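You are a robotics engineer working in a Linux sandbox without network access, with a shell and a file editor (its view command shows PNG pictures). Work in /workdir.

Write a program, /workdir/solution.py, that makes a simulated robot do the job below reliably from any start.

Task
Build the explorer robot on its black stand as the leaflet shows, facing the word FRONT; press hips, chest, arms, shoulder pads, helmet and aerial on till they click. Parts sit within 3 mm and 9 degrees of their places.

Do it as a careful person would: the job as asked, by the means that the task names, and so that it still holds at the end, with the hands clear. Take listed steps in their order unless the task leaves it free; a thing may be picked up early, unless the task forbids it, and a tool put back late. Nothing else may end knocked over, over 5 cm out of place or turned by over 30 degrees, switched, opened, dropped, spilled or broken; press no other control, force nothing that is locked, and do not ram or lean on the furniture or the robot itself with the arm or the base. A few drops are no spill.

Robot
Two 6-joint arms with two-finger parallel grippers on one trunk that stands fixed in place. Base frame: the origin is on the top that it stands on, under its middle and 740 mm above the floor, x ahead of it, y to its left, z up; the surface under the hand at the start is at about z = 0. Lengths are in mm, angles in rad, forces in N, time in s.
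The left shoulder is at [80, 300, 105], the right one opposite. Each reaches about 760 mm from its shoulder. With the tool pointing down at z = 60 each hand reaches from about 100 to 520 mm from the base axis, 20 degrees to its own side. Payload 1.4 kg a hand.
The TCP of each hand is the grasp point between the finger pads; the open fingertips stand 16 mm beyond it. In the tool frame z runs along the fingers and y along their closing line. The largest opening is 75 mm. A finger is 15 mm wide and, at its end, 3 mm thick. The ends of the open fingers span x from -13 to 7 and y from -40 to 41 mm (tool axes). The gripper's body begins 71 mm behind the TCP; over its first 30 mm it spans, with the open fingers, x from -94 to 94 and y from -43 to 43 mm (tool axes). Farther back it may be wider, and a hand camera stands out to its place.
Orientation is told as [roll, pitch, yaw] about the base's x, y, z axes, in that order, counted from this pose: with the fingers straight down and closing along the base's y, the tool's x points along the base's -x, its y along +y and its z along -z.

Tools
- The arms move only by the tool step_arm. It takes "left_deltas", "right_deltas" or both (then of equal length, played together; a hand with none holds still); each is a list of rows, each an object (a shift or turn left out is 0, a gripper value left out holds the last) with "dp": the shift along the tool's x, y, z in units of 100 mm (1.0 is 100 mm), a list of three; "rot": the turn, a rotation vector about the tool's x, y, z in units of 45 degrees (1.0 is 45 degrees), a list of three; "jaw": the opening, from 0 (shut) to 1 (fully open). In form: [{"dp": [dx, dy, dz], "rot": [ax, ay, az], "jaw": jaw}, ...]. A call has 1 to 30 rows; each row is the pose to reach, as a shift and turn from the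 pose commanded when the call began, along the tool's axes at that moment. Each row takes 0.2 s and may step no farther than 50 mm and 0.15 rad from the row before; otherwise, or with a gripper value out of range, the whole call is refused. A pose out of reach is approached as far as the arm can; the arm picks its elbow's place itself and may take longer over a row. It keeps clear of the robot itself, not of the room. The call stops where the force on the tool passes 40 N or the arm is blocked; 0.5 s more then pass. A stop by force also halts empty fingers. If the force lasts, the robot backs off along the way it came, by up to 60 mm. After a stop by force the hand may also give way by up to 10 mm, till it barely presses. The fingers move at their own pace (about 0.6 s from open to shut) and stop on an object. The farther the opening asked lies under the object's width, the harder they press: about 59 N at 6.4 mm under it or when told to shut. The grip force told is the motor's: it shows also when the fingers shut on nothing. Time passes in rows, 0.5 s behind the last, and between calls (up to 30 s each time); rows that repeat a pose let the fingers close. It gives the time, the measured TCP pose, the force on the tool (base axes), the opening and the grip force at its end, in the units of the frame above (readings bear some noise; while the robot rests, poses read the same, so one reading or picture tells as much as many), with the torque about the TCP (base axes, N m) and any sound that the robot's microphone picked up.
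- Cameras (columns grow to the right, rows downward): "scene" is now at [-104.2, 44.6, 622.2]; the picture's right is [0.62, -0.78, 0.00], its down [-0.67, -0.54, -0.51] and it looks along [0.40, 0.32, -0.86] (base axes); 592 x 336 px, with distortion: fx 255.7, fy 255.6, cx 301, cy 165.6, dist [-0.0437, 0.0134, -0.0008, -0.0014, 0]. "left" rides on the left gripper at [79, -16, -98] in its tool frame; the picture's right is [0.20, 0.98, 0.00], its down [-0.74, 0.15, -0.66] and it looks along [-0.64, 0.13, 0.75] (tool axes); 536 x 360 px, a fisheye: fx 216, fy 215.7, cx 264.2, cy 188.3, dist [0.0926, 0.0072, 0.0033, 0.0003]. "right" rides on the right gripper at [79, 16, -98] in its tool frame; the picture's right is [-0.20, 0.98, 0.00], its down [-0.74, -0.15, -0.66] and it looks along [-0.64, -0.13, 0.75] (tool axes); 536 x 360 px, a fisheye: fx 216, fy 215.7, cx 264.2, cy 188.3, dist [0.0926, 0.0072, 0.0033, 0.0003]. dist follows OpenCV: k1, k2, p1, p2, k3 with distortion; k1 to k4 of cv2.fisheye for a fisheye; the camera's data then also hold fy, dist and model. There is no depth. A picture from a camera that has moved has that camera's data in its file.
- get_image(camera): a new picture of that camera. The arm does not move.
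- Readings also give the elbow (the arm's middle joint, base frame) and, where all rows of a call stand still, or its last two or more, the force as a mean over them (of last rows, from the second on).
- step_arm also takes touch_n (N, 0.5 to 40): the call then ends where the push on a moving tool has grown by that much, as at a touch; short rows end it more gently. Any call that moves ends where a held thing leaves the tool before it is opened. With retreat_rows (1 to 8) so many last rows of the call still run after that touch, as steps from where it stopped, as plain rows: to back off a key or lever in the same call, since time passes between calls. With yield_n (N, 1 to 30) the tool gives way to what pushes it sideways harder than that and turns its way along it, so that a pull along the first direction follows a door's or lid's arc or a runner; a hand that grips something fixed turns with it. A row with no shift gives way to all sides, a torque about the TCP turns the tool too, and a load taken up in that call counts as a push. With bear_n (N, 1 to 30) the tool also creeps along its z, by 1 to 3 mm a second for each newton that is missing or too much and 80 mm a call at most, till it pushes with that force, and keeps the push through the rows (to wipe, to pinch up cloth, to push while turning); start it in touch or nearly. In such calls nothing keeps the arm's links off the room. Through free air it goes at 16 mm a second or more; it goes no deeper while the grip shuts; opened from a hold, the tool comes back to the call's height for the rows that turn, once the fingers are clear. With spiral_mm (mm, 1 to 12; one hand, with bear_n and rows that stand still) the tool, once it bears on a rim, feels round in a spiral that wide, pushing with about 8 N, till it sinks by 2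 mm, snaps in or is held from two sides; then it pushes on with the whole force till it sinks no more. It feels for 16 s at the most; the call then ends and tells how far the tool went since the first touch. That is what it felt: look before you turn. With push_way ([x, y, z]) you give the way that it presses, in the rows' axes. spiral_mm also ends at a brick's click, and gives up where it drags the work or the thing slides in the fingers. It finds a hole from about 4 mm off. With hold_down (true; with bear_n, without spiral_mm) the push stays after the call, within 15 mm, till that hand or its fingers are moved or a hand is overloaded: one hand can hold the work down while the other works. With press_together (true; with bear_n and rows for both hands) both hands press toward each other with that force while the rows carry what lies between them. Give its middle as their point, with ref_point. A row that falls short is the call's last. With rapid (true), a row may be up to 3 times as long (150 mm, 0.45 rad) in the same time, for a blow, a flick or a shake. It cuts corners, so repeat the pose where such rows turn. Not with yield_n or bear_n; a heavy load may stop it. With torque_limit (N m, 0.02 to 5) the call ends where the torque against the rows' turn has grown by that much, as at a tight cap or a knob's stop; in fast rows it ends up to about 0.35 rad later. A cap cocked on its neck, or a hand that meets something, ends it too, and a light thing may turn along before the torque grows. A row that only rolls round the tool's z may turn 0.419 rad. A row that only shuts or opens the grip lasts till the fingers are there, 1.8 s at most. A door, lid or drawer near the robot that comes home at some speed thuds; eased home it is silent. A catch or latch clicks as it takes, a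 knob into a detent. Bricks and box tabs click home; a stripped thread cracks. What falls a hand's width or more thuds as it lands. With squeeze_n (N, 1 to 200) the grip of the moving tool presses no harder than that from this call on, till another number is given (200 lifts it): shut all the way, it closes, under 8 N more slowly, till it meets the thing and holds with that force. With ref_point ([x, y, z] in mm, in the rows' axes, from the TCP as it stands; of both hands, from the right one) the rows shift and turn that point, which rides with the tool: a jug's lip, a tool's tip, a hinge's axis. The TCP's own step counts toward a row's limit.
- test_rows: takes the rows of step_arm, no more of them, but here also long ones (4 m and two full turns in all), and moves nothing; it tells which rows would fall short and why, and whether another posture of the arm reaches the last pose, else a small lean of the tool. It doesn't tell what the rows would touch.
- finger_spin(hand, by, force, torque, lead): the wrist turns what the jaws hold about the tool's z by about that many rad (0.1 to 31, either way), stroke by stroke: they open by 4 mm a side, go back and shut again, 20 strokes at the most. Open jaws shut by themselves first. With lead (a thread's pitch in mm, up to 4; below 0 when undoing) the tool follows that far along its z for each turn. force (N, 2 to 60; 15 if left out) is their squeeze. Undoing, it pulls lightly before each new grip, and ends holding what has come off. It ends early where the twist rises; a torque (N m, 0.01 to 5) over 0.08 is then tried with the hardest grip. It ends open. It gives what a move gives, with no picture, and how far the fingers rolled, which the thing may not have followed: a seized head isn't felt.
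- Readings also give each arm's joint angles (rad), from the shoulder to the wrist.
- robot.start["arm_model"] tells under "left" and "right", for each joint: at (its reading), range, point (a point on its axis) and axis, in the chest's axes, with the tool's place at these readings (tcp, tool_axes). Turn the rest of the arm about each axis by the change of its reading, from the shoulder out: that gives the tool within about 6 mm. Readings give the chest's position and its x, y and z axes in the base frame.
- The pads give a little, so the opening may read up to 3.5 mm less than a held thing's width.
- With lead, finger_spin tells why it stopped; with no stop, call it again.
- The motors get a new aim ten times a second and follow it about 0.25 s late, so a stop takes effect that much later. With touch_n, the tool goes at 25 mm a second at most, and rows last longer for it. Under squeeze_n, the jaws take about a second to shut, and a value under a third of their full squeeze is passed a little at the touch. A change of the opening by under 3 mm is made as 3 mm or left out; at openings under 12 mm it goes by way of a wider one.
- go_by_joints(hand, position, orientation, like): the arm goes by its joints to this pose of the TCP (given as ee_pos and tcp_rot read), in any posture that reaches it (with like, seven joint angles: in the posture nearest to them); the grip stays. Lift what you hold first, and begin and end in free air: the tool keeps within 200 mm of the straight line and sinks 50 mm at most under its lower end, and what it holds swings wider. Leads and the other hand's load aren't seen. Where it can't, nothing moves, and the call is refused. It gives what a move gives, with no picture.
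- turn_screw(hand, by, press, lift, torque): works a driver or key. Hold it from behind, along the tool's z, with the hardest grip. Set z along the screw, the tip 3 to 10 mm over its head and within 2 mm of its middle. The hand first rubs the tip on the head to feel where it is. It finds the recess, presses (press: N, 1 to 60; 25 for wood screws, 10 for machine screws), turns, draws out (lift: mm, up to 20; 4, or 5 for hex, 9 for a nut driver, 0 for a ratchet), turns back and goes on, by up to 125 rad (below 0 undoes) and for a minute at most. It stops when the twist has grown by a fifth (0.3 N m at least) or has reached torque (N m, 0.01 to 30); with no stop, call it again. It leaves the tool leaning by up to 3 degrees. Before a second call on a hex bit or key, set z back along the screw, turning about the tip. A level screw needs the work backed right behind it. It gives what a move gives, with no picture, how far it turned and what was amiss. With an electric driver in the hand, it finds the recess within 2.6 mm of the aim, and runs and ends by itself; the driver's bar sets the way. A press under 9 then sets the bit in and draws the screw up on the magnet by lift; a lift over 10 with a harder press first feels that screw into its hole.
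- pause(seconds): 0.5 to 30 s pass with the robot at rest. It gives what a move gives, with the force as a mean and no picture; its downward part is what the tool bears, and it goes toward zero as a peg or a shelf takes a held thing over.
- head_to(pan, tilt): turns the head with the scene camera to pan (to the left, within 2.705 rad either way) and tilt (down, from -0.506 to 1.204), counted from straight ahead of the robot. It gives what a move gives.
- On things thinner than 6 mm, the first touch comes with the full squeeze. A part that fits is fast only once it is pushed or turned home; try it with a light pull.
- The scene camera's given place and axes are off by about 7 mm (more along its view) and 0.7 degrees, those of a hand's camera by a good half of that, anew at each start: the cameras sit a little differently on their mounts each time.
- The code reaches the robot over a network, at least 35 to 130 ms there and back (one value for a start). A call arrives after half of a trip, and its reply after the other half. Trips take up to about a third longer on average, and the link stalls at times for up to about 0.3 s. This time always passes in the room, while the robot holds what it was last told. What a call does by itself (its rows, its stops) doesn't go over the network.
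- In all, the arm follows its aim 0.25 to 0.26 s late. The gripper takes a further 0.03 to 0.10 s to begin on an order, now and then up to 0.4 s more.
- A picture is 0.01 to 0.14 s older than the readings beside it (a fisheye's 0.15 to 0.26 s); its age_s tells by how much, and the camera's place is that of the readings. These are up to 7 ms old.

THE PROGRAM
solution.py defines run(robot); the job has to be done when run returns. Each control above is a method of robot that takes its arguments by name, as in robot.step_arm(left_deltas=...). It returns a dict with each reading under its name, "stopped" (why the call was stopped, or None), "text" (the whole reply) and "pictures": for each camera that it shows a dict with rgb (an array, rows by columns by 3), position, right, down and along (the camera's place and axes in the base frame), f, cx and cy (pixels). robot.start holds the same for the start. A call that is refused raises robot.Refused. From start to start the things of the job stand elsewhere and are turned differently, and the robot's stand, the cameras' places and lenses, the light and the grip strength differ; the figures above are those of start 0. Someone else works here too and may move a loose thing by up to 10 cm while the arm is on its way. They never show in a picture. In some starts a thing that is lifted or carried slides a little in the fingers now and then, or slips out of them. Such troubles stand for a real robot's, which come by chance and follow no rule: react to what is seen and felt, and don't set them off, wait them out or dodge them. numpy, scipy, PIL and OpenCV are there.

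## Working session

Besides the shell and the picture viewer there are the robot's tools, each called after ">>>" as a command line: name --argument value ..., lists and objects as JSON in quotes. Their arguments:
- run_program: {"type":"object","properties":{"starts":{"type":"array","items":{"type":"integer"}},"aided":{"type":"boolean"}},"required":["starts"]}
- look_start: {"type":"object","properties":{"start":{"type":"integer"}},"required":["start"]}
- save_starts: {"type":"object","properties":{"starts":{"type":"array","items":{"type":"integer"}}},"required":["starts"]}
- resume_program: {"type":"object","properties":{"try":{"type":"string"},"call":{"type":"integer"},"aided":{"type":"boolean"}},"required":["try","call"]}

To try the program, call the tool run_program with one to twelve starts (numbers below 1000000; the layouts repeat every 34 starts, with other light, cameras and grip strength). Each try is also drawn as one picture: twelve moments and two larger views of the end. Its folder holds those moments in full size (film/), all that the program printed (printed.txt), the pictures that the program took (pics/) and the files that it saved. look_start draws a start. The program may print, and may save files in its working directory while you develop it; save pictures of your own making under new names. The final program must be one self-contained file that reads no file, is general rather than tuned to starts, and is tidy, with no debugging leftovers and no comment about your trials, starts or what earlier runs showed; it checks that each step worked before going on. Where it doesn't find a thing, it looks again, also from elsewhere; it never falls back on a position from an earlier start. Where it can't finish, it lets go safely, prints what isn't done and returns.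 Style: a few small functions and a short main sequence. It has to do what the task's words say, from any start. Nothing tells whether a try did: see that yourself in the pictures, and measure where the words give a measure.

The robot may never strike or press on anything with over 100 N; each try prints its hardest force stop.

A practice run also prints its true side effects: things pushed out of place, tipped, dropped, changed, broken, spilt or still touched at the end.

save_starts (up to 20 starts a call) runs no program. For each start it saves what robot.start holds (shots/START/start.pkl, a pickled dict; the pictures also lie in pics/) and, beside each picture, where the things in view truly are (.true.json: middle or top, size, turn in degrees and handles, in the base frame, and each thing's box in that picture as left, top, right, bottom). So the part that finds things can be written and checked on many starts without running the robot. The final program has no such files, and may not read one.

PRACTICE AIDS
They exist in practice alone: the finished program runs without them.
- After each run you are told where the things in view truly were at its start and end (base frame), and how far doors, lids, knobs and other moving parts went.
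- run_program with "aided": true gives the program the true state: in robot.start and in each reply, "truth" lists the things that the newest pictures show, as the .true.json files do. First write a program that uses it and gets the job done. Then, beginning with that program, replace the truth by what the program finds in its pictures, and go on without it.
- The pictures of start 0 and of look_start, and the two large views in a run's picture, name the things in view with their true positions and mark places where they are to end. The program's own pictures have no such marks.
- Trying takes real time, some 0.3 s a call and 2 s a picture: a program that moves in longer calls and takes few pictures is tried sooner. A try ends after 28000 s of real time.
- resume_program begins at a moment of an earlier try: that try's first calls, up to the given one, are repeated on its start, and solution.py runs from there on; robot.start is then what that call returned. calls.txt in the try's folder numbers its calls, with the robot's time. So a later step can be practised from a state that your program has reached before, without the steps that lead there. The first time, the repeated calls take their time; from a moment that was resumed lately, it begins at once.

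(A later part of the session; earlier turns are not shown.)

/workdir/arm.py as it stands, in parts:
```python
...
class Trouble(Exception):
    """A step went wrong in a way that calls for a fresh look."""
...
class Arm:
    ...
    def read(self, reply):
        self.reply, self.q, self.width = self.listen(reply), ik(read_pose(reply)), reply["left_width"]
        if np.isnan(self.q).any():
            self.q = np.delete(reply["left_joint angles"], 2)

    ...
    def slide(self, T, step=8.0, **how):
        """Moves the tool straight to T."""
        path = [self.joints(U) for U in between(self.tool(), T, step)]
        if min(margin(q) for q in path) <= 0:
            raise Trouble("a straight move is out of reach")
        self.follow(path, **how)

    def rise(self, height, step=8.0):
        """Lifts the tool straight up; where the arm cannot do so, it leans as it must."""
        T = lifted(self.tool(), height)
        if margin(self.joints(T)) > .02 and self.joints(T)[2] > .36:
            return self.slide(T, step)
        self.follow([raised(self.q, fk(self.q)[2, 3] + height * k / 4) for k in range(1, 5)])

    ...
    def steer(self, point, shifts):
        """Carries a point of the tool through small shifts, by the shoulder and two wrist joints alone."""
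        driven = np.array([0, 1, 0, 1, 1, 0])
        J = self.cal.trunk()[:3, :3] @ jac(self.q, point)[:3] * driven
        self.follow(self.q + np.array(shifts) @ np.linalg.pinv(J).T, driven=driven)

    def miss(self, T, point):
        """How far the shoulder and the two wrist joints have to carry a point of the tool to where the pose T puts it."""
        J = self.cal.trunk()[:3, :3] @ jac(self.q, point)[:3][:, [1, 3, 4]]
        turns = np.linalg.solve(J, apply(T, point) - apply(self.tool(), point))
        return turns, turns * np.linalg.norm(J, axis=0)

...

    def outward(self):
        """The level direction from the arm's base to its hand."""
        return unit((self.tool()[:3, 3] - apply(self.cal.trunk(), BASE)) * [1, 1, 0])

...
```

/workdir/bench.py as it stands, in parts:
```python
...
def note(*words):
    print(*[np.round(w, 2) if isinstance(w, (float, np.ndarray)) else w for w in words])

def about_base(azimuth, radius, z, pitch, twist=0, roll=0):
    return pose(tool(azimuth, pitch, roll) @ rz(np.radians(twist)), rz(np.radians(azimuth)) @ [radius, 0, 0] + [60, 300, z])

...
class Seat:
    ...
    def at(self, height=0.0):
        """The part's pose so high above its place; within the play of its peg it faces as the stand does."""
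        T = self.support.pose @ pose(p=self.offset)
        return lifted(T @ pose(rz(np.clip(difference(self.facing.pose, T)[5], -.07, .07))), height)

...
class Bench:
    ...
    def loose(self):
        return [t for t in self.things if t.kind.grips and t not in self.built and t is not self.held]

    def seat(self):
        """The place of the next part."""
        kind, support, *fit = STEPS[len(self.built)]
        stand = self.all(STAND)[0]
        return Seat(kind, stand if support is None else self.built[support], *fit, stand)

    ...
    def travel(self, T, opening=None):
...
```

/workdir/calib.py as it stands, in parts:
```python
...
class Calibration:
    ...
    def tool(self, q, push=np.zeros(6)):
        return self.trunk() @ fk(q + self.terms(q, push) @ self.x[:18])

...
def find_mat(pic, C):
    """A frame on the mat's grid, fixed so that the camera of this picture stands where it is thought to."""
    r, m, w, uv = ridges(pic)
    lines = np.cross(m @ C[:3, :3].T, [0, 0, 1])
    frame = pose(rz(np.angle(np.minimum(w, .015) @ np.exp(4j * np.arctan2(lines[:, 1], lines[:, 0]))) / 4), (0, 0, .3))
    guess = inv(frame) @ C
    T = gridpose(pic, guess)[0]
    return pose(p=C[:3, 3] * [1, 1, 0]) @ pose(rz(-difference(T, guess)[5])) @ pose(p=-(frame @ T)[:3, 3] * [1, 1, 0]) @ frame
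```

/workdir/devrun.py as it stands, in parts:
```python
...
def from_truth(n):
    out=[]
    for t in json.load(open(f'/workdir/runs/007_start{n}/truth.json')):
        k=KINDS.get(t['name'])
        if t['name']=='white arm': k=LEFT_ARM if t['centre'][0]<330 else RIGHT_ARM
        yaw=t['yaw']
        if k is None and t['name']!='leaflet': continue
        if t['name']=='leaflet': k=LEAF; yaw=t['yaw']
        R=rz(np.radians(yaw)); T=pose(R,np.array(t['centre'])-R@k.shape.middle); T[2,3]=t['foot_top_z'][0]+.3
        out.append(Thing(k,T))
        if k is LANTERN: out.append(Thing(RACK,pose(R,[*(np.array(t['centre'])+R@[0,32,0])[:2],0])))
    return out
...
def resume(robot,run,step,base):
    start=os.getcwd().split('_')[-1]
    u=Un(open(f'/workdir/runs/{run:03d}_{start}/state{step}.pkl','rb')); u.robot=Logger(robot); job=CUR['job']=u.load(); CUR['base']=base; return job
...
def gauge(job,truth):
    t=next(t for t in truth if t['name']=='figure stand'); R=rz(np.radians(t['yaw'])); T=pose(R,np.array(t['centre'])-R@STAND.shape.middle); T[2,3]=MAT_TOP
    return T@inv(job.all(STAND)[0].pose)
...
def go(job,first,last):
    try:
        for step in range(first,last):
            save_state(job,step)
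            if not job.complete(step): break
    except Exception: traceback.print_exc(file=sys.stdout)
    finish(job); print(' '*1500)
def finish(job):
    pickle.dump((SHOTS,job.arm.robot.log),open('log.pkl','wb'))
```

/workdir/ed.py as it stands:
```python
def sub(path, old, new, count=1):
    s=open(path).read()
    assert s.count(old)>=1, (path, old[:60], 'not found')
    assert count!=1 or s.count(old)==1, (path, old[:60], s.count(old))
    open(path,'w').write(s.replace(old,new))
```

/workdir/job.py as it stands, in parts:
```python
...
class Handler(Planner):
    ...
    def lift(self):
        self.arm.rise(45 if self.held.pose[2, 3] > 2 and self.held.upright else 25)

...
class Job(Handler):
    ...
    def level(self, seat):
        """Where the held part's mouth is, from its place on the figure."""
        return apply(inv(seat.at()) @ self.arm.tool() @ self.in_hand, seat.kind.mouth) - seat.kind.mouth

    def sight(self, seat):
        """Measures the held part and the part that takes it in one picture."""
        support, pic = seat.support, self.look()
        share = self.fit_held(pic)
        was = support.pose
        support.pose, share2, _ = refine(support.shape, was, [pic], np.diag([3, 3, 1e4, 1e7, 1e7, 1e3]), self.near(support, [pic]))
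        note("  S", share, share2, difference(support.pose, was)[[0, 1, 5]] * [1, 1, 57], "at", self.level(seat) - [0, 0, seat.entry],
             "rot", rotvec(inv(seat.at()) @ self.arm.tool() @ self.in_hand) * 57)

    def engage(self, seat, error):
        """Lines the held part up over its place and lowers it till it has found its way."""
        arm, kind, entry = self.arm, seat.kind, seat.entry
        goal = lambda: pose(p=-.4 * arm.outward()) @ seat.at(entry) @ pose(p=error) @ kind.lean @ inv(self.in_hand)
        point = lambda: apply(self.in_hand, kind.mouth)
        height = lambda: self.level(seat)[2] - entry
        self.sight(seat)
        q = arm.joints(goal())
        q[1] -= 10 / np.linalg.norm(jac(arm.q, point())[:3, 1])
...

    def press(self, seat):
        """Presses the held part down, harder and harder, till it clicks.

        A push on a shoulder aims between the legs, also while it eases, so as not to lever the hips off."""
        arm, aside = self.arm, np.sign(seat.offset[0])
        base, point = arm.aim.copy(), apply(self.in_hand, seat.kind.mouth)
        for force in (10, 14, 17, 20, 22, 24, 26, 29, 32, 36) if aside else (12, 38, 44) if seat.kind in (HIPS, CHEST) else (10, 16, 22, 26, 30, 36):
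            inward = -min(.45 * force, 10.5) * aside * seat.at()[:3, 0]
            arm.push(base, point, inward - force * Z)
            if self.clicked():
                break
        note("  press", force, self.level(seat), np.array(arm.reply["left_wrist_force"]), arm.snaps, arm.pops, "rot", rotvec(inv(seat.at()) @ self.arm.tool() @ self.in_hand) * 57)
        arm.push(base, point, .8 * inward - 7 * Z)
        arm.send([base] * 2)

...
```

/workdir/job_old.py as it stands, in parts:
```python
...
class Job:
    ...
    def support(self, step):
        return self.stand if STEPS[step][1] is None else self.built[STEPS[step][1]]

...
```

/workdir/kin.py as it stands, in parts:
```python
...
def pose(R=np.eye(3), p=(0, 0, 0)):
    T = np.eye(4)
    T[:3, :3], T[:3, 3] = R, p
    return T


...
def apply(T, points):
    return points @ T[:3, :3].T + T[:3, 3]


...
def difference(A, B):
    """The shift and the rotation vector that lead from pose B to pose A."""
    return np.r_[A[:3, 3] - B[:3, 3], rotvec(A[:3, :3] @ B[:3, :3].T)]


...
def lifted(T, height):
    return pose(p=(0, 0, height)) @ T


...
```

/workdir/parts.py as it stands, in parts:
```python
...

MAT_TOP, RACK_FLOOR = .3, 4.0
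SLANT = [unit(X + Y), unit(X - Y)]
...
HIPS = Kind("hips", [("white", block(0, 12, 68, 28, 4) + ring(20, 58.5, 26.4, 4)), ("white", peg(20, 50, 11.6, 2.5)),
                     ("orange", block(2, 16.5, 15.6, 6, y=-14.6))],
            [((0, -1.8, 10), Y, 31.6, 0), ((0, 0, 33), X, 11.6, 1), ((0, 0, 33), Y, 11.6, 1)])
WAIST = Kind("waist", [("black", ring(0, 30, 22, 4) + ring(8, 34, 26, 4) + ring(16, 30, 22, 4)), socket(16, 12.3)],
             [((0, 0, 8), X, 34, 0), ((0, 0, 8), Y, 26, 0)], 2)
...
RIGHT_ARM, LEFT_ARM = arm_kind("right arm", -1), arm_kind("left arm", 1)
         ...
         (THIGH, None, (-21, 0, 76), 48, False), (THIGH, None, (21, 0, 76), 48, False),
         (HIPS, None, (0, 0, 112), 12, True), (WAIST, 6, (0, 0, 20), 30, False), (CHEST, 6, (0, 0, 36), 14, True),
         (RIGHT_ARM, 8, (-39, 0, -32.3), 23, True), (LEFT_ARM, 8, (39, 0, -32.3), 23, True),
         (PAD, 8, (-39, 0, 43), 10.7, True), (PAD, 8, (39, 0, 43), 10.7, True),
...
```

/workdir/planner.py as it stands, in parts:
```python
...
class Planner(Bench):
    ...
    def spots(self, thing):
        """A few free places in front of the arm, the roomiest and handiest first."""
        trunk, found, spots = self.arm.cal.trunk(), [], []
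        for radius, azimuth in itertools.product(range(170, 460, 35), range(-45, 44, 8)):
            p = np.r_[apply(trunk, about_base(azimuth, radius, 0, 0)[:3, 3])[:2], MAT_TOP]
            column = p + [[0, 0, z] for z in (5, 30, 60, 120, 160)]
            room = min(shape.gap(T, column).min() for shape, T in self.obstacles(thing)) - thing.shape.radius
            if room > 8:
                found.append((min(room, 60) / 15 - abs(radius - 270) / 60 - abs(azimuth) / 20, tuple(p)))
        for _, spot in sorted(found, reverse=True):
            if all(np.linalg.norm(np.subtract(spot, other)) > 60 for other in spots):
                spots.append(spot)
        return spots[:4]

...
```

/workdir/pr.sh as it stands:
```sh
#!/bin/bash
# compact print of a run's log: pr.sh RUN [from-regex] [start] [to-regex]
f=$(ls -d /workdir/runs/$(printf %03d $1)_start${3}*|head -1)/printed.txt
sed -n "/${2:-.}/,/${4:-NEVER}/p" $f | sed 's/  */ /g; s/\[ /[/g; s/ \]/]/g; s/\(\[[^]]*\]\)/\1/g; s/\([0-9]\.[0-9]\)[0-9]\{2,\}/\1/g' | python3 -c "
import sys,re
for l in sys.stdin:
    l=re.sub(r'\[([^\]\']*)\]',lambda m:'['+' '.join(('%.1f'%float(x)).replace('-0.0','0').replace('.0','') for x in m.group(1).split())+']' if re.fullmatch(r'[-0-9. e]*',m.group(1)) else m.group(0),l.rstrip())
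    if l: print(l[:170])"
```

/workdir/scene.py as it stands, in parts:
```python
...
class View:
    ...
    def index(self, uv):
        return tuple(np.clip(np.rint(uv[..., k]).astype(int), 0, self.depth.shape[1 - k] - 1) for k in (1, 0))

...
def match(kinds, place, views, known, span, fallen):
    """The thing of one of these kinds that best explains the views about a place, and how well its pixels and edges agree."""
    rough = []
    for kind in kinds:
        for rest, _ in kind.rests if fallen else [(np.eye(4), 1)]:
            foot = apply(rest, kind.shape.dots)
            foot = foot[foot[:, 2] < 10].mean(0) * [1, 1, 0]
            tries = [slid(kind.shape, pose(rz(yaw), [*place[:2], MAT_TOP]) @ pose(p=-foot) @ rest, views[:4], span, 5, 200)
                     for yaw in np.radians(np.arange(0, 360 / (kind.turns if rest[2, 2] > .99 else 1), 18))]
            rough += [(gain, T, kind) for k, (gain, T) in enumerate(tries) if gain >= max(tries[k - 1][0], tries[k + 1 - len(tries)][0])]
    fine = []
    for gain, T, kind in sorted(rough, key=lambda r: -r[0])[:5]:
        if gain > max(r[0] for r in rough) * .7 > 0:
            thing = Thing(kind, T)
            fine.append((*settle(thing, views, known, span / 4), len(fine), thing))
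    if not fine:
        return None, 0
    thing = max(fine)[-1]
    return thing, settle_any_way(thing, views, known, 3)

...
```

```bash
cd /workdir; python3 - <<'E'
from ed import sub
sub('calib.py',"/ 4), (0, 0, .3))","/ 4), (0, 0, .4))")
sub('parts.py',"MAT_TOP, RACK_FLOOR = .3, 4.0","RACK_FLOOR = 4.0")
sub('scene.py',"[*place[:2], MAT_TOP]","place * [1, 1, 0]")
sub('planner.py',"p = np.r_[apply(trunk, about_base(azimuth, radius, 0, 0)[:3, 3])[:2], MAT_TOP]","p = apply(trunk, about_base(azimuth, radius, 0, 0)[:3, 3]) * [1, 1, 0]")
sub('parts.py',"(HIPS, None, (0, 0, 112), 12, True), (WAIST, 6, (0, 0, 20), 30, False)","(HIPS, None, (0, 0, 112.5), 11.7, True), (WAIST, 6, (0, 0, 19.6), 30.4, False)")
sub('parts.py',"(-39, 0, -32.3), 23, True), (LEFT_ARM, 8, (39, 0, -32.3), 23, True)","(-39, 0, -32), 22.7, True), (LEFT_ARM, 8, (39, 0, -32), 22.7, True)")
sub('devrun.py',"T[2,3]=MAT_TOP","T[2,3]=0")
sub('devrun.py',"t['foot_top_z'][0]+.3","t['foot_top_z'][0]")
s=open('job.py').read()
a=s.index("    def engage(self, seat, error):"); b=s.index("    def press(")
s=s[:a]+'''    def engage(self, seat, error, back=2.5, span=5.5, amp=3.5, depth=6):
        """Sets the held part down just short of its place, and wiggles it outward and down till it has found its way."""
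        arm, kind, entry = self.arm, seat.kind, seat.entry
        goal = lambda: pose(p=error) @ seat.at(entry) @ kind.lean @ inv(self.in_hand)
        self.sight(seat)
        arm.slide(lifted(goal(), 6), 5)
        self.sight(seat)
        point, out = apply(self.in_hand, kind.mouth), arm.outward()
        wiggle = np.outer([0, 0, 1, 1, 0, -1, -1, 0, 1, 1, 0, -1, -1, 0, 0], amp * np.cross(Z, out))
        start = apply(goal(), point) - apply(arm.tool(), point) - back * out
        lower = start - np.outer(np.linspace(-3, depth - 1, 5), Z)
        arm.steer(point, np.vstack([lower, start - depth * Z + np.outer(np.linspace(0, span, 15), out) + wiggle]))
        first = self.level(seat) - [0, 0, entry]
        arm.steer(point, wiggle[1:9] * .7 - np.outer(np.linspace(3, min(9, entry + first[2] + 1), 8), Z))
        note("  engaged", first, self.level(seat) - [0, 0, entry], np.array(arm.reply["left_wrist_force"]))
        if self.level(seat)[2] > entry - 4:
            return False
        self.sight(seat)
        return self.level(seat)[2] < entry - 3.5

    def thread(self, seat):
        """Carries the held part to its peg or hole and gets it started there."""
        self.lift()
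        self.travel(seat.at(seat.entry + 20) @ seat.kind.lean @ inv(self.in_hand))
        TRIALS(self, seat)
        for ahead, aside in (0, 0), (0, 0), (3, 0), (-3, 0), (0, 2), (0, -2), (3, 2), (3, -2), (-3, 2), (-3, -2):
            out = self.arm.outward()
            if self.engage(seat, ahead * out + aside * np.cross(Z, out)):
                return
            self.arm.rise(14, 5)
        raise Trouble(f"the {seat.kind.name} does not find its place")

'''+s[b:]+"\nTRIALS = lambda *a: None\n"
s=s.replace("np.diag([3, 3, 1e4, 1e7, 1e7, 1e3])","np.diag([10, 10, 30, 1e7, 1e7, 1e3])")
s=s.replace("""        note("  S", share, share2, difference(support.pose, was)[[0, 1, 5]] * [1, 1, 57], "at",""","""        support.pose[2, 3] = was[2, 3]
        note("  S", share, share2, difference(support.pose, was)[[0, 1, 5]] * [1, 1, 57], "at",""")
open('job.py','w').write(s)
E
grep -n MAT_TOP *.py | grep -v "^t[0-9]\|_old\|job_0" ; cat > solution.py <<'E'
import sys; sys.path.insert(0,'/workdir')
from devrun import *
import job as J
def trials(job,seat):
    if len(job.built) not in (12,14) : return
    arm=job.arm
    for var in (dict(),dict(depth=9,amp=5),dict(back=.5,span=0,amp=3,depth=6)):
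        print('VAR',var)
        for a,b in (0,0),(3,0),(-3,0),(0,2.5),(0,-2.5),(1.5,1.5),(-1.5,-1.5):
            out=arm.outward(); print('TRY',a,b,'out',np.round(out@seat.at()[:3,:3],1))
            print('RESULT',job.engage(seat,a*out+b*np.cross(Z,out),**var)); arm.rise(16,5)
J.TRIALS=trials
def run(robot):
    job=resume(robot,33,12,564)
    for t in job.loose(): t.pose=lifted(t.pose,-.4)
    go(job,12,15)
E
```

```text
(no output)
```

>>> resume_program --try "033_start3" --call 564 --aided true

```text
start 3: the program ran to its end; ended at 1625 s after 340 calls; force stops 0; side effects: none; picture: runs/037_start3/film.png
truly, at the start (base frame, mm): purple boot middle [315.0, 414.0, 8.0], turned -123.0 degrees; white shin middle [501.0, 350.0, 22.0], turned -133.0 degrees; grey thigh middle [584.0, 315.0, 18.0], turned -144.0 degrees; purple boot middle [328.0, 298.0, 8.0], turned -127.0 degrees; white shin middle [313.0, 153.0, 22.0], turned -172.0 degrees; grey thigh middle [436.0, 143.0, 18.0], turned -149.0 degrees; black waist middle [416.0, 439.0, 8.0], turned -177.0 degrees; blue air tank middle [392.0, 72.0, 23.0], turned -145.0 degrees; blue air tank middle [330.0, -13.0, 23.0], turned -157.0 degrees; grey backpack middle [269.0, 72.0, 11.0], turned -126.0 degrees; flag middle [236.0, -78.0, 47.0], turned -135.0 degrees; yellow lantern middle [202.0, -21.0, 33.0], turned -135.0 degrees; white hip block middle [571.0, 490.0, 25.0], turned -127.0 degrees; purple chest middle [646.0, 375.0, 29.0], turned -131.0 degrees; white arm middle [482.0, 573.0, 38.0], turned -111.0 degrees; white arm middle [77.0, 161.0, 38.0], turned -126.0 degrees
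truly, at the end (base frame, mm): purple boot middle [411.0, 239.0, 24.0], turned -136.0 degrees; white shin middle [445.0, 264.0, 54.0], turned -136.0 degrees; grey thigh middle [416.0, 233.0, 94.0], turned 135.0 degrees; purple boot middle [441.0, 268.0, 24.0], turned -136.0 degrees; white shin middle [415.0, 234.0, 54.0], turned -136.0 degrees; grey thigh middle [446.0, 262.0, 94.0], turned -135.0 degrees; black waist middle [431.0, 248.0, 140.0], turned -135.0 degrees; blue air tank middle [465.0, 239.0, 190.0], turned -145.0 degrees; blue air tank middle [330.0, -13.0, 23.0], turned -157.0 degrees; grey backpack middle [453.0, 225.0, 172.0], turned -131.0 degrees; flag middle [236.0, -78.0, 47.0], turned -135.0 degrees; yellow lantern middle [202.0, -21.0, 33.0], turned -135.0 degrees; white hip block middle [430.0, 249.0, 137.0], turned -135.0 degrees; purple chest middle [439.0, 239.0, 178.0], turned -136.0 degrees; white arm middle [451.0, 297.0, 154.0], turned -135.0 degrees; white arm middle [381.0, 228.0, 154.0], turned -135.0 degrees
.09  5.08] rot [-0.56 -0.05 -0.17]
  engaged [ 0.55 -0.59 -6.8 ] [  0.13  -1.21 -15.16] [-0.6  0.   0.3]
  S 0.15 0.06 [ 0.01 -0.    0.07] at [  0.59  -1.26 -15.37] rot [-3.2  -2.79 -0.25]
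RESULT True
TRY -1.5 -1.5 out [-0.6  0.8 -0. ]
  S 0.24 0.31 [-0.02  0.02 -0.18] at [ 0.4  -1.79  1.05] rot [-3.31 -2.72 -0.21]
  S 0.2 0.12 [ 0.04 -0.05  0.57] at [ 1.89 -1.56  5.64] rot [-0.31 -0.29  0.4 ]
  engaged [ 0.47 -1.31 -4.82] [ -0.15  -1.93 -14.29] [-1.4 -0.4 -0.7]
  S 0.17 0.05 [-0.01  0.01 -0.1 ] at [ -0.25  -1.97 -14.28] rot [-2.84 -2.54  0.58]
RESULT True
  S 0.25 0.32 [ 0.02  0.03 -0.01] at [ 0.68 -2.17  2.05] rot [-2.84 -2.48  0.53]
  S 0.21 0.2 [ 0.01 -0.06  0.42] at [ 0.28 -1.13  4.4 ] rot [-0.51 -0.28  0.35]
  engaged [-0.86  1.65 -3.8 ] [ -1.27   0.04 -13.02] [-1.  -0.6 -1. ]
  S 0.22 0.01 [-0.    0.   -0.03] at [ -1.32  -0.01 -13.14] rot [-2.49 -2.34  0.31]
  down [ 0.86 -1.02  0.08] [ 1.9 -0.5  2.4] rot [-0.13 -0.08 -0.06]
  mounted 0.39 [ 0.03 -0.   -0.38 -0.    0.02 -0.19]
```

```bash
cd /workdir; ./pr.sh 37 | grep -vE "^ S " | sed 's/engaged//; s/RESULT//' | tr '\n' ' ' | sed 's/TRY/\n/g; s/VAR/\nVAR/g; s/out \[[^]]*\]//g' | cut -c1-330
```

```text
12 shoulder pad (call 564) wall 490 cpu 1  plan 9.9 w 28 lean 40.0  seen shoulder pad 0.25 [-0.2 0.4 0 0 0 -0.1]  gripped -1.0 share 0.21 in hand [0.5 0.5 1 -1.9 0.2 -1.7] 
VAR {} 
 0 0   SLID 0.27 0.35 [-0.2 -0.7 0.3 -1.6 1.6 0]   [-0.7 0.3 -1.5] [-0.9 -1 -7.7] [-1.3 -0.3 1.2]  True 
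 3 0    [-2.9 4.3 -0.7] [-3.5 4.2 -0.8] [-2.5 -0.2 3.8]  False 
 -3 0    [0.3 -3.1 -0.5] [-0.6 -3.5 -0.8] [-2.9 0 4.3]  False 
 0 2.5    [-2.2 -1.1 -0.2] [-2.6 -1.1 -0.2] [-2.3 -0.7 4.6]  False 
 0 -2.5    [0.7 -0.1 -3.2] [-0.1 -0.9 -7.8] [-2.6 0.1 2.2]  True 
 1.5 1.5    [-2.5 1.3 -0.3] [-2.9 1.2 -0.4] [-3.3 -1.2 4.5]  False 
 -1.5 -1.5    [0.4 -0.3 -4.3] [0.1 -1.2 -8.7] [-1.8 0 1.1]  True 
VAR {'depth': 9, 'amp': 5} 
 0 0    [-0.6 0.4 -1.7] [-0.4 -0.7 -6.7] [-1.5 -0.2 2.9]  True 
 3 0    [-0.1 -0.9 -7.3] [0.1 -1.1 -7.3] [-1.7 -0.3 1.7]  True 
 -3 0    [0.5 -4.7 -0.2] [-0.6 -5 -0.2] [-1.3 -0.6 3.7]  False 
 0 2.5    [-2 -3.2 -0.2] [-2.3 -3.5 -0.1] [-2.9 -1 4.5]  False 
 0 -2.5    [1.1 -0.3 -7.6] [-0.1 -1.1 -8.7] [-1 0 1.6]  True 
 1.5 1.5    [-3 0 -0.3] [-4.2 -0.6 -0.4] [-2.4 0.7 3.6]  False 
 -1.5 -1.5    [0.6 -0.5 -4.3] [0.2 -1.1 -8.5] [-1.7 -0.3 2.1]  True 
VAR {'back': 0.5, 'span': 0, 'amp': 3, 'depth': 6} 
 0 0    [1.5 0.1 -4.1] [1.4 -0.3 -7.8] [-1.5 -0.6 2.2]  True 
 3 0    [-1.3 1.5 -0.1] [-2 1 -0.5] [-2.2 -1 3.4]  False 
 -3 0    [2.4 -2.7 -0.3] [1.7 -3 -0.6] [-2.1 -0.9 3.9]  False 
 0 2.5    [-2.1 -1.7 0.1] [-2.4 -1.5 -0.2] [-1.7 -0.1 4]  False 
 0 -2.5    [0.9 -0.3 -5.9] [0 -0.7 -8.9] [-1.2 -0.4 1]  True 
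 1.5 1.5    [-2 -0.7 -0.2] [-2.2 -0.6 -0.5] [-2 -0.4 3.7]  False 
 -1.5 -1.5    [0.7 -0.5 -4.9] [0 -0.9 -8.9] [-1.2 0.2 1.2]  True   [-0.5 0.2 -0.9] [0.3 -0.7 -7.3] [-1.8 0.3 1.2]  down [1.2 -0.3 1.9] [0.9 -0.8 2.1] rot [0.1 0 -0.1]  press 20 [-0.3 -1.5 -1.6] [-3.3 -6.3 15.7] 6 0 rot [0 0.2 0.2]  mounted 0.3 [0 0.1 0.2 0 0 -1.6] 13 backpack (call 725) wall 817 cpu 18  plan 4.3 w 59 lean 28.0  
VAR {} 
 0 0    [0.4 2.2 -5.4] [0.4 1.1 -15.2] [-0.9 0.9 0.2]  True 
 3 0    [0.2 2.5 -6.8] [0.7 1.5 -15.2] [-0.6 -1.1 -0.5]  True 
 -3 0    [0.9 0.1 -5.5] [0.5 -1.4 -14.9] [-0.3 0.1 0]  True 
 0 2.5    [-0.3 0.4 -5.5] [0 -0.4 -13.3] [-1.1 -0.3 0.1]  True 
 0 -2.5    [1.4 1.6 -6.6] [-0.4 0.2 -14.2] [-0.5 -0.3 -0.3]  True 
 1.5 1.5    [-0.2 2.1 -5.1] [0.1 0.1 -15.7] [-1.9 -0.9 -1.2]  True 
 -1.5 -1.5    [2.7 0.2 0] [1.7 0.1 -0.5] [-2.6 -0.2 1.5]  False 
VAR {'depth': 9, 'amp': 5} 
 0 0    [-0.1 1.8 -8.2] [-0.3 0.7 -15.7] [-1.5 1.2 0.5]  True 
 3 0    [-0.1 1.9 -10.8] [-1.1 -0.3 -15.5] [-1 0.2 0.6]  True 
 -3 0    [0.4 0.8 -6.5] [-0.4 -0.3 -15.8] [-1.3 -1.2 -0.4]  True 
 0 2.5    [-0.4 1.1 -6.7] [-0.2 -0.1 -15.8] [-1 -0.5 0.9]  True 
 0 -2.5    [0.6 2.8 -8.2] [-0.7 0.2 -15.1] [-1.6 -0.4 -0.8]  True 
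 1.5 1.5    [-0.3 1.7 -10.4] [-0.5 0.6 -15.4] [-1.6 -0.6 -0.5]  True 
 -1.5 -1.5    [2.6 1.3 -0.8] [1.9 0.8 -0.7] [-2.1 0.8 2.1]  False 
VAR {'back': 0.5, 'span': 0, 'amp': 3, 'depth': 6} 
 0 0    [0.4 -1.5 -5.9] [0 -2.6 -14.3] [-0.8 -0.5 -0.1]  True 
 3 0    [-2.2 2.9 -0.2] [-2.7 3.2 -0.6] [-0.7 -0.3 2.6]  False 
 -3 0    [2 -2.1 -0.2] [0.9 -1.9 -0.5] [-2.4 -0.2 1.3]  False 
 0 2.5    [-0.3 -1.5 -4.5] [0.4 -1.6 -13.9] [-1.1 0.3 0]  True 
 0 -2.5    [0.3 -1 -7.3] [-0.3 -1.7 -15.3] [-1.3 -0.5 0.2]  True 
 1.5 1.5    [0.6 -0.6 -6.8] [0.1 -1.2 -15.2] [-0.6 0 0.3]  True 
 -1.5 -1.5    [0.5 -1.3 -4.8] [-0.1 -1.9 -14.3] [-1.4 -0.4 -0.7]  True   [-0.9 1.6 -3.8] [-1.3 0 -13] [-1 -0.6 -1]  down [0.9 -1 0.1] [1.9 -0.5 2.4] rot [-0.1 -0.1 -0.1]  mounted 0.39 [0 0 -0.4 0 0 -0.2] 
```

```bash
cd /workdir; python3 - <<'E'
from ed import sub
sub('job.py',"back=2.5, span=5.5, amp=3.5, depth=6):","back=2.5, span=5.5, amp=3.5, depth=6, n=15, period=6):")
sub('job.py',"""        self.sight(seat)
        arm.slide(lifted(goal(), 6), 5)""","""        arm.slide(lifted(goal(), 6), 5)""")
sub('job.py',"wiggle = np.outer([0, 0, 1, 1, 0, -1, -1, 0, 1, 1, 0, -1, -1, 0, 0], amp * np.cross(Z, out))","wiggle = np.outer(np.sin(np.arange(n) * 2 * np.pi / period), amp * np.cross(Z, out))")
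sub('job.py',"np.linspace(0, span, 15)","np.linspace(0, span, n)")
sub('job.py',"        TRIALS(self, seat)\n","        self.sight(seat)\n        TRIALS(self, seat)\n")
sub('job.py',"self.arm.rise(14, 5)","self.arm.rise(8, 4)")
E
cat > solution.py <<'E'
import sys; sys.path.insert(0,'/workdir')
from devrun import *
import job as J
def trials(job,seat):
    arm=job.arm
    for var in (dict(back=3,span=7,amp=4,depth=4,n=22),dict(back=3,span=7,amp=2,depth=4,n=22),dict(back=3,span=8,amp=6,depth=5,n=22),dict(back=3,span=8,amp=5,depth=5,n=22,period=4),dict(back=3,span=8,amp=4,depth=7,n=22,period=7)):
        print('VAR',var)
        for a,b in (0,2),(0,-2),(2,0),(-2,0),(1.5,1.5),(-1.5,1.5),(1.5,-1.5),(-1.5,-1.5):
            out=arm.outward(); print('TRY',a,b)
            print('RESULT',job.engage(seat,(a-.7)*out+(b+.4)*np.cross(Z,out),**var)); arm.rise(max(8,seat.entry+6-job.level(seat)[2]),4)
    raise SystemError
J.TRIALS=trials
def run(robot):
    job=resume(robot,33,12,564)
    for t in job.loose(): t.pose=lifted(t.pose,-.4)
    go(job,12,13)
E
cat > t51.py <<'E'
import sys,re,glob,numpy as np
f=glob.glob('/workdir/runs/%03d_start*/printed.txt'%int(sys.argv[1]))[0]; M=np.array([[-.6,-.8],[.8,-.6]])
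for l in open(f):
    if l.startswith('VAR'): print('\n'+l.strip())
    if l.startswith('TRY'): print('(%s,%s)'%tuple(l.split()[1:3]),end='')
    m=re.match(r'  engaged \[(.*?)\] \[(.*?)\]',l)
    if m: a,b=[np.array(x.split(),float) for x in m.groups()]; print('%.1f,%.1f z%.0f/%.0f'%(*a[:2]@M,a[2],b[2]),end='')
    if l.startswith('RESULT'): print(' '+'-Y'['True' in l],end='; ')
E
```

```text
(no output)
```

>>> resume_program --try "033_start3" --call 564 --aided true

```text
start 3: the program ran to its end; ended at 1535 s after 227 calls; force stops 0; side effects: fig pad a is still touched; picture: runs/038_start3/film.png
truly, at the start (base frame, mm): purple boot middle [315.0, 414.0, 8.0], turned -123.0 degrees; white shin middle [501.0, 350.0, 22.0], turned -133.0 degrees; grey thigh middle [584.0, 315.0, 18.0], turned -144.0 degrees; purple boot middle [328.0, 298.0, 8.0], turned -127.0 degrees; white shin middle [313.0, 153.0, 22.0], turned -172.0 degrees; grey thigh middle [436.0, 143.0, 18.0], turned -149.0 degrees; black waist middle [416.0, 439.0, 8.0], turned -177.0 degrees; blue air tank middle [392.0, 72.0, 23.0], turned -145.0 degrees; blue air tank middle [330.0, -13.0, 23.0], turned -157.0 degrees; grey backpack middle [269.0, 72.0, 11.0], turned -126.0 degrees; flag middle [236.0, -78.0, 47.0], turned -135.0 degrees; yellow lantern middle [202.0, -21.0, 33.0], turned -135.0 degrees; white hip block middle [571.0, 490.0, 25.0], turned -127.0 degrees; purple chest middle [646.0, 375.0, 29.0], turned -131.0 degrees; white arm middle [482.0, 573.0, 38.0], turned -111.0 degrees; white arm middle [77.0, 161.0, 38.0], turned -126.0 degrees
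truly, at the end (base frame, mm): purple boot middle [411.0, 238.0, 24.0], turned -136.0 degrees; white shin middle [445.0, 264.0, 54.0], turned -136.0 degrees; grey thigh middle [416.0, 233.0, 94.0], turned 135.0 degrees; purple boot middle [441.0, 268.0, 24.0], turned -135.0 degrees; white shin middle [415.0, 234.0, 54.0], turned -136.0 degrees; grey thigh middle [446.0, 262.0, 94.0], turned -134.0 degrees; black waist middle [431.0, 248.0, 140.0], turned -135.0 degrees; blue air tank middle [392.0, 72.0, 23.0], turned -145.0 degrees; blue air tank middle [330.0, -13.0, 23.0], turned -157.0 degrees; grey backpack middle [269.0, 72.0, 11.0], turned -126.0 degrees; flag middle [236.0, -78.0, 47.0], turned -135.0 degrees; yellow lantern middle [202.0, -21.0, 33.0], turned -135.0 degrees; white hip block middle [430.0, 249.0, 137.0], turned -135.0 degrees; purple chest middle [439.0, 239.0, 178.0], turned -135.0 degrees; white arm middle [451.0, 298.0, 154.0], turned -135.0 degrees; white arm middle [381.0, 228.0, 154.0], turned -135.0 degrees
 0.29 -0.23 -7.13] [-0.32 -0.92 -8.74] [-1.8 -0.3  1.7]
  S 0.2 0.3 [-0.08  0.07  0.04] at [ 0.89 -0.19 -8.65] rot [-3.16 -2.21  0.14]
RESULT True
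TRY -1.5 -1.5
  S 0.33 0.27 [ 0.17 -0.23 -0.06] at [ 1.08 -2.62  5.89] rot [-0.03 -0.26  0.45]
  engaged [ 0.44 -0.49 -3.88] [-0.25 -1.11 -8.64] [-2.   0.5  1. ]
  S 0.2 0.3 [-0.03  0.06  0.25] at [ 0.69 -0.26 -8.76] rot [-3.5  -1.54  0.34]
RESULT True
Traceback (most recent call last):
  File "/workdir/devrun.py", line 61, in go
    if not job.complete(step): break
           ~~~~~~~~~~~~^^^^^^
  File "/workdir/job.py", line 322, in complete
    self.build()
    ~~~~~~~~~~^^
  File "/workdir/job.py", line 283, in build
    return self.mount(thing, seat)
           ~~~~~~~~~~^^^^^^^^^^^^^
  File "/workdir/job.py", line 247, in mount
    self.thread(seat)
    ~~~~~~~~~~~^^^^^^
  File "/workdir/job.py", line 212, in thread
    TRIALS(self, seat)
    ~~~~~~^^^^^^^^^^^^
  File "solution.py", line 11, in trials
    raise SystemError
SystemError
```

```bash
cd /workdir; python3 t51.py 38
```

```text
VAR {'back': 3, 'span': 7, 'amp': 4, 'depth': 4, 'n': 22}
(0,2)2.7,1.9 z0/-1 -; (0,-2)0.2,1.1 z-2/-9 Y; (2,0)4.4,0.9 z0/-0 -; (-2,0)-0.2,0.6 z-1/-8 Y; (1.5,1.5)4.6,1.3 z0/-0 -; (-1.5,1.5)1.0,1.6 z-0/-0 -; (1.5,-1.5)0.3,-0.5 z-3/-8 Y; (-1.5,-1.5)-0.1,-0.5 z-3/-9 Y; 
VAR {'back': 3, 'span': 7, 'amp': 2, 'depth': 4, 'n': 22}
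(0,2)1.5,0.8 z0/-0 -; (0,-2)-0.9,-0.3 z-4/-9 Y; (2,0)-0.4,0.1 z-1/-7 Y; (-2,0)1.3,1.2 z0/-0 -; (1.5,1.5)3.1,1.6 z-0/-0 -; (-1.5,1.5)1.0,1.3 z0/-0 -; (1.5,-1.5)-0.6,-1.0 z-2/-8 Y; (-1.5,-1.5)-0.7,-1.1 z-4/-8 Y; 
VAR {'back': 3, 'span': 8, 'amp': 6, 'depth': 5, 'n': 22}
(0,2)3.0,3.0 z0/-0 -; (0,-2)3.3,-0.5 z-0/-0 -; (2,0)4.9,-0.2 z0/-0 -; (-2,0)1.6,0.9 z-0/-0 -; (1.5,1.5)5.1,1.9 z-0/-0 -; (-1.5,1.5)0.5,3.6 z-0/-0 -; (1.5,-1.5)-0.1,0.4 z-2/-8 Y; (-1.5,-1.5)-0.1,-0.2 z-2/-8 Y; 
VAR {'back': 3, 'span': 8, 'amp': 5, 'depth': 5, 'n': 22, 'period': 4}
(0,2)3.6,5.0 z0/-0 -; (0,-2)0.2,0.5 z-2/-8 Y; (2,0)-0.3,-0.1 z-7/-8 Y; (-2,0)0.3,4.4 z-0/-0 -; (1.5,1.5)4.2,4.4 z-0/-0 -; (-1.5,1.5)1.7,4.6 z-0/-0 -; (1.5,-1.5)-0.0,0.2 z-6/-9 Y; (-1.5,-1.5)-0.6,0.6 z-4/-9 Y; 
VAR {'back': 3, 'span': 8, 'amp': 4, 'depth': 7, 'n': 22, 'period': 7}
(0,2)3.6,1.8 z0/-0 -; (0,-2)-0.6,0.1 z-5/-8 Y; (2,0)4.9,0.8 z-0/-0 -; (-2,0)1.3,-0.5 z-0/-0 -; (1.5,1.5)1.8,2.0 z-0/-0 -; (-1.5,1.5)3.2,1.2 z-0/-0 -; (1.5,-1.5)-0.4,-0.1 z-7/-9 Y; (-1.5,-1.5)-0.7,-0.1 z-4/-9 Y; 
```

```bash
cd /workdir; python3 - <<'E'
from ed import sub
sub('job.py',"wiggle[1:9] * .7 - ","np.outer(np.sin(np.arange(1, 9) * np.pi / 3), 2 * np.cross(Z, out)) - ")
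s=open('solution.py').read()
import re
s=re.sub(r"for var in \(.*\):","for var in (dict(back=3,span=7,amp=0,depth=4,n=12),dict(back=3,span=7,amp=.6,depth=4,n=14),dict(back=3,span=8,amp=0,depth=7,n=12),dict(back=3,span=8,amp=.6,depth=6,n=20)):",s)
s=re.sub(r"for a,b in .*:","for a,b in (0,0),(2.5,0),(-2.5,0),(0,1.2),(0,-1.2),(1.5,.7),(-1.5,.7),(1.5,-.7),(-1.5,-.7):",s)
s=s.replace("(a-.7)*out+(b+.4)","(a-.3)*out+(b-.2)").replace("raise SystemError","finish(job); print(' '*1500); os._exit(0) if 0 else None; raise Stop").replace("def trials","class Stop(BaseException): pass\ndef trials").replace("    go(job,12,13)","    try: go(job,12,13)\n    except Stop: pass")
open('solution.py','w').write(s)
E
```

```text
(no output)
```

>>> resume_program --try "033_start3" --call 564 --aided true

```text
start 3: the program ran to its end; ended at 1445 s after 224 calls; force stops 0; side effects: fig pad a is still touched; picture: runs/039_start3/film.png
truly, at the start (base frame, mm): purple boot middle [315.0, 414.0, 8.0], turned -123.0 degrees; white shin middle [501.0, 350.0, 22.0], turned -133.0 degrees; grey thigh middle [584.0, 315.0, 18.0], turned -144.0 degrees; purple boot middle [328.0, 298.0, 8.0], turned -127.0 degrees; white shin middle [313.0, 153.0, 22.0], turned -172.0 degrees; grey thigh middle [436.0, 143.0, 18.0], turned -149.0 degrees; black waist middle [416.0, 439.0, 8.0], turned -177.0 degrees; blue air tank middle [392.0, 72.0, 23.0], turned -145.0 degrees; blue air tank middle [330.0, -13.0, 23.0], turned -157.0 degrees; grey backpack middle [269.0, 72.0, 11.0], turned -126.0 degrees; flag middle [236.0, -78.0, 47.0], turned -135.0 degrees; yellow lantern middle [202.0, -21.0, 33.0], turned -135.0 degrees; white hip block middle [571.0, 490.0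, 25.0], turned -127.0 degrees; purple chest middle [646.0, 375.0, 29.0], turned -131.0 degrees; white arm middle [482.0, 573.0, 38.0], turned -111.0 degrees; white arm middle [77.0, 161.0, 38.0], turned -126.0 degrees
truly, at the end (base frame, mm): purple boot middle [410.0, 240.0, 24.0], turned -137.0 degrees; white shin middle [445.0, 264.0, 54.0], turned -137.0 degrees; grey thigh middle [416.0, 234.0, 94.0], turned 134.0 degrees; purple boot middle [441.0, 269.0, 24.0], turned -136.0 degrees; white shin middle [415.0, 235.0, 54.0], turned -137.0 degrees; black waist middle [431.0, 249.0, 140.0], turned -136.0 degrees; blue air tank middle [392.0, 72.0, 23.0], turned -145.0 degrees; blue air tank middle [330.0, -13.0, 23.0], turned -157.0 degrees; grey backpack middle [269.0, 72.0, 11.0], turned -126.0 degrees; flag middle [236.0, -78.0, 47.0], turned -135.0 degrees; yellow lantern middle [202.0, -21.0, 33.0], turned -135.0 degrees; white hip block middle [430.0, 250.0, 137.0], turned -136.0 degrees; purple chest middle [439.0, 240.0, 178.0], turned -137.0 degrees; white arm middle [452.0, 298.0, 154.0], turned -136.0 degrees; white arm middle [380.0, 230.0, 154.0], turned -136.0 degrees; orange shoulder pad middle [404.0, 221.0, 217.0], turned -137.0 degrees
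7
  S 0.32 0.29 [0.05 0.02 0.01] at [-0.31  1.61  4.99] rot [-0.36 -0.46  0.03]
  engaged [-0.42 -0.25 -6.59] [-0.09 -0.77 -8.4 ] [-1.4 -0.6  0.7]
  S 0.22 0.33 [-0.02  0.06  0.08] at [ 0.21 -0.28 -8.47] rot [-4.06 -1.75 -0.1 ]
RESULT True
TRY -1.5 0.7
  S 0.34 0.29 [-0.02  0.07  0.07] at [ 1.16 -2.34  3.8 ] rot [-0.4  -0.48  0.03]
  engaged [-0.62 -0.54 -2.14] [-0.38 -1.22 -8.68] [-0.8  0.6  0.3]
  S 0.19 0.3 [-0.04  0.01 -0.01] at [ 0.3  -0.22 -8.53] rot [-3.41 -1.31 -0.04]
RESULT True
TRY 1.5 -0.7
  S 0.33 0.29 [ 0.09 -0.1  -0.08] at [0.25 1.21 5.19] rot [-0.34 -0.23  0.02]
  engaged [-0.08 -0.31 -7.37] [-0.68 -1.15 -8.48] [-0.4  0.2  1.3]
  S 0.21 0.31 [ 0.01 -0.03  0.11] at [ 0.15 -0.31 -8.78] rot [-3.93 -1.52  0.12]
RESULT True
TRY -1.5 -0.7
  S 0.38 0.28 [-0.05  0.09 -0.37] at [ 1.45 -1.83  6.11] rot [-0.3  -0.23  0.17]
  engaged [-0.33 -0.24 -6.04] [-0.52 -0.7  -8.61] [-0.7  0.2  1.4]
  S 0.21 0.34 [-0.   -0.03  0.4 ] at [ 0.36 -0.25 -8.73] rot [-3.8  -1.36  0.09]
RESULT True
```

```bash
cd /workdir; python3 t51.py 39
```

```text
VAR {'back': 3, 'span': 7, 'amp': 0, 'depth': 4, 'n': 12}
(0,0)-0.2,0.0 z-4/-7 Y; (2.5,0)0.2,-0.2 z-4/-8 Y; (-2.5,0)-2.0,1.4 z0/0 -; (0,1.2)1.1,1.7 z-1/-7 Y; (0,-1.2)0.2,0.5 z-1/-8 Y; (1.5,0.7)-0.4,0.5 z-4/-8 Y; (-1.5,0.7)0.4,1.7 z-1/-9 Y; (1.5,-0.7)-0.3,0.5 z-3/-9 Y; (-1.5,-0.7)-0.4,0.1 z-4/-9 Y; 
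VAR {'back': 3, 'span': 7, 'amp': 0.6, 'depth': 4, 'n': 14}
(0,0)-0.2,0.8 z-2/-8 Y; (2.5,0)0.1,0.5 z-2/-8 Y; (-2.5,0)-0.7,0.0 z-3/-9 Y; (0,1.2)4.4,-0.2 z-0/-0 -; (0,-1.2)-0.3,0.0 z-3/-8 Y; (1.5,0.7)-0.2,-0.1 z-2/-8 Y; (-1.5,0.7)-0.1,0.3 z-2/-9 Y; (1.5,-0.7)-0.2,-0.1 z-5/-9 Y; (-1.5,-0.7)-0.0,0.2 z-2/-9 Y; 
VAR {'back': 3, 'span': 8, 'amp': 0, 'depth': 7, 'n': 12}
(0,0)0.7,0.3 z-1/-8 Y; (2.5,0)-0.1,0.3 z-7/-9 Y; (-2.5,0)-0.0,0.7 z-2/-9 Y; (0,1.2)-0.4,0.3 z-1/-8 Y; (0,-1.2)-0.1,1.1 z-3/-9 Y; (1.5,0.7)-0.0,0.7 z-7/-8 Y; (-1.5,0.7)-0.4,0.2 z-2/-9 Y; (1.5,-0.7)-0.1,-0.6 z-7/-9 Y; (-1.5,-0.7)-0.0,-0.2 z-6/-9 Y; 
VAR {'back': 3, 'span': 8, 'amp': 0.6, 'depth': 6, 'n': 20}
(0,0)0.0,-0.6 z-1/-8 Y; (2.5,0)0.4,-1.2 z-6/-9 Y; (-2.5,0)0.2,0.5 z-2/-8 Y; (0,1.2)-0.4,0.3 z-1/-8 Y; (0,-1.2)-0.2,0.4 z-5/-9 Y; (1.5,0.7)0.1,0.5 z-7/-8 Y; (-1.5,0.7)-0.1,0.8 z-2/-9 Y; (1.5,-0.7)-0.2,0.2 z-7/-8 Y; (-1.5,-0.7)0.0,0.4 z-6/-9 Y; 
```

```bash
cd /workdir; python3 - <<'E'
s=open('job.py').read()
a=s.index("    def engage(self"); b=s.index("    def press(")
s=s[:a]+'''    def engage(self, seat, ahead, aside):
        """Sets the held part down just short of its place and slides it outward till it drops in. Tells if it did."""
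        arm, kind, entry, out = self.arm, seat.kind, seat.entry, self.arm.outward()
        side, sunk = np.cross(Z, out), lambda: entry - self.level(seat)[2]
        start = lambda: pose(p=(ahead - 3) * out + aside * side) @ seat.at(entry) @ kind.lean
        arm.slide(lifted(start(), 6) @ inv(self.in_hand), 5)
        self.sight(seat)
        point = apply(self.in_hand, kind.mouth)
        landing = apply(start(), kind.mouth) - apply(arm.tool(), point)
        arm.steer(point, landing + np.vstack([np.linspace(3 * Z, -5 * Z, 5), np.linspace(0 * out, 7.5 * out, 13) - 6.5 * Z]))
        first = self.level(seat) - [0, 0, entry]
        arm.steer(point, np.outer(np.sin(np.arange(1, 9) * np.pi / 3), 2 * side) - np.linspace(3 * Z, min(9, entry + 1 - sunk()) * Z, 8))
        note("  engaged", first, self.level(seat) - [0, 0, entry], np.array(arm.reply["left_wrist_force"]))
        if sunk() > 4:
            self.sight(seat)
        return sunk() > 4

    def thread(self, seat):
        """Carries the held part to its peg or hole and gets it started there."""
        self.lift()
        self.travel(seat.at(seat.entry + 20) @ seat.kind.lean @ inv(self.in_hand))
        self.sight(seat)
        for ahead, aside in (0, 0), (0, 0), (0, -1.3), (0, 1.3), (-3, 0), (3, 0), (0, -2.5), (0, 2.5):
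            if self.engage(seat, ahead, aside):
                return
            self.arm.rise(seat.entry + 8 - self.level(seat)[2], 4)
        raise Trouble(f"the {seat.kind.name} does not find its place")

'''+s[b:]
s=s.replace("\nTRIALS = lambda *a: None\n","")
open('job.py','w').write(s)
s=open('arm.py').read()
a=s.index("    def miss(self"); b=s.index("    def outward(")
open('arm.py','w').write(s[:a]+s[b:])
E
./pr.sh 33 "^9 right" 5 "^11 sh" | grep -vE "^ (S|miss|coaxed) " | cut -c1-130; ./pr.sh 33 "^12 sh" 5 "^13 " | grep -vE "^ (S|miss|coaxed) " | cut -c1-150
```

```text
9 right arm (call 416) wall 552 cpu 125
 pinch helmet 0.0 tilt -0.0 tip z 8.0 29.23 31.0 by 126.0
found 23 missing []
 plan -0.2 w 32 lean 32.0
 seen helmet 0.16 [-0.3 -0.1 0 0 0 -0.2]
 gripped -0.8 share 0.28 in hand [-2.5 -0.1 -0.3 -0.2 -0.1 -0.5]
 seen helmet 0.21 [1.7 1.7 0 0 0 -0.6]
 plan 5.0 w 18 lean 56.0
 seen right arm 0.16 [0.7 0.9 0 0 0 2.6]
step 10: a straight move is out of reach
found 22 missing ['aerial']
 plan 7.0 w 35 lean 60.0
 seen right arm 0.15 [-2.6 0 0 0 0 -0.6]
 gripped -1.8 share 0.24 in hand [1.6 -1.5 2.7 0.3 0.5 -0.3]
 seen right arm 0.09 [1.6 -2.6 0 0 0 -0.9]
 plan 5.6 w 18 lean 40.0
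 seen right arm 0.13 [2.1 -0.1 0 0 0 0.8]
 gripped -0.9 share 0.27 in hand [-1 0.8 1.6 0 0.3 0.6]
 engaged [-0.4 -0.1 -1] [-0.2 0 1.4]
 down [-0.9 -0.7 14.9] [0.7 -0.2 6.1] rot [1.6 2.6 0.3]
 press 29 [5.9 -1.7 -3.9] [8.6 5.3 20.8] 3 0 rot [-0.5 -1 -0.9]
 mounted 0.23 [-0.1 0.1 0.5 -0.1 -0.1 -2.7]
10 left arm (call 531) wall 719 cpu 160
found 23 missing []
 pinch aerial 3.94 tilt -0.07 tip z 10.95 10.57 0.0 by 126.0
 gone? aerial 294.67
found 23 missing []
 pinch aerial 0.55 tilt -0.0 tip z 8.0 13.39 14.6 by 126.0
found 23 missing []
 plan 0.8 w 16 lean 32.0
 seen aerial 0.11 [3.3 2.4 0 0 0 2.7]
 gripped -0.6 share 0.11 in hand [-1.7 0.9 0.5 -2.1 0.3 -3.5]
 gone? aerial 694.1
 seen aerial 0.1 [-9.3 7.9 0 0 0 5.6]
 plan 0.9 w 35 lean 28.0
 seen left arm 0.26 [0.4 1.2 0 0 0 1.4]
step 11: the left arm or a part near it is not where it was
found 23 missing []
 plan 1.9 w 18 lean 20.0
 seen left arm 0.23 [-0.8 -0.5 0 0 0 -1]
 gripped -0.5 share 0.34 in hand [-4.2 0.2 0 -0.1 -0.1 0]
 seen left arm 0.14 [-2.8 -2.2 0 0 0 0.3]
 plan 8.4 w 18 lean 52.0
 seen left arm 0.1 [1.4 4.6 0 0 0 7]
 gripped -0.7 share 0.11 in hand [-2.2 0.4 -0.8 -0.4 -0.3 -0.1]
 SLID 0.18 0.31 [-2.6 -2.7 -0.8 -1.3 1.4 0]
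 engaged [-0.6 0.1 -7.9] [-0.3 2.2 -0.2]
 down [1.2 0.1 1.6] [2.7 -0.6 1.7] rot [0.7 0.1 0.2]
 press 36 [-0.6 -2.5 -5.9] [-8.2 -5.1 27.2] 3 0 rot [-0.3 -0.3 0.5]
 mounted 0.29 [0.4 -0.3 2 -0.1 -0.1 1.2]
step 11: the left arm is not home
found 23 missing []
 plan 14.5 w 18 lean 38.91
 seen left arm 0.15 [1 -1.8 0.1 -0.9 -0.9 -2]
 gripped -0.7 share 0.31 in hand [-2.7 0.5 -0.3 -1 -0.1 -1.1]
 down [-1.3 -0.2 0.8] [3.1 0.2 2.5] rot [0.2 -0.2 0]
 press 36 [-2.9 -2.4 -6.8] [-7.3 -5.8 24.7] 4 0 rot [-0.4 -0.4 0.5]
 mounted 0.31 [-0.2 -0.1 0.9 0.2 0.1 -1.1]
11 shoulder pad (call 720) wall 1011 cpu 229
12 shoulder pad (call 751) wall 1054 cpu 233
 plan 5.9 w 28 lean 4.0
step 13: a pose was out of reach
found 23 missing []
 plan 9.9 w 28 lean 4.0
step 13: stopped in row 27 (left hand): the arm was blocked (arm near the robot's body); the commanded pose is now the measured one
found 23 missing []
 plan 11.9 w 20 lean -16.0
 seen shoulder pad 0.36 [0.1 0.2 0 0 0 -0.2]
 gripped -1.0 share 0.38 in hand [2.3 0 1.2 -0.1 0.4 0.8]
 seen shoulder pad 0.41 [2.3 1.4 0 0 0 0.1]
 plan 8.9 w 28 lean 48.0
 seen shoulder pad 0.27 [0.5 2.2 0 0 0 0.2]
 gripped -1.0 share 0.35 in hand [0.1 0.2 1.2 -0.5 0.4 -0.6]
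 engaged [-0.4 -0.1 -6.3] [0.1 1.6 -0.5]
 down [-0.8 -0.4 1.2] [1.7 -0.9 1.9] rot [0.1 0.5 0.1]
 press 24 [-0.8 -0.6 -0.6] [-5.7 -5.2 17.8] 6 0 rot [0.5 0 0.2]
 mounted 0.4 [0.1 0.1 0.1 0 0.1 -0.3]
13 backpack (call 855) wall 1230 cpu 286
```

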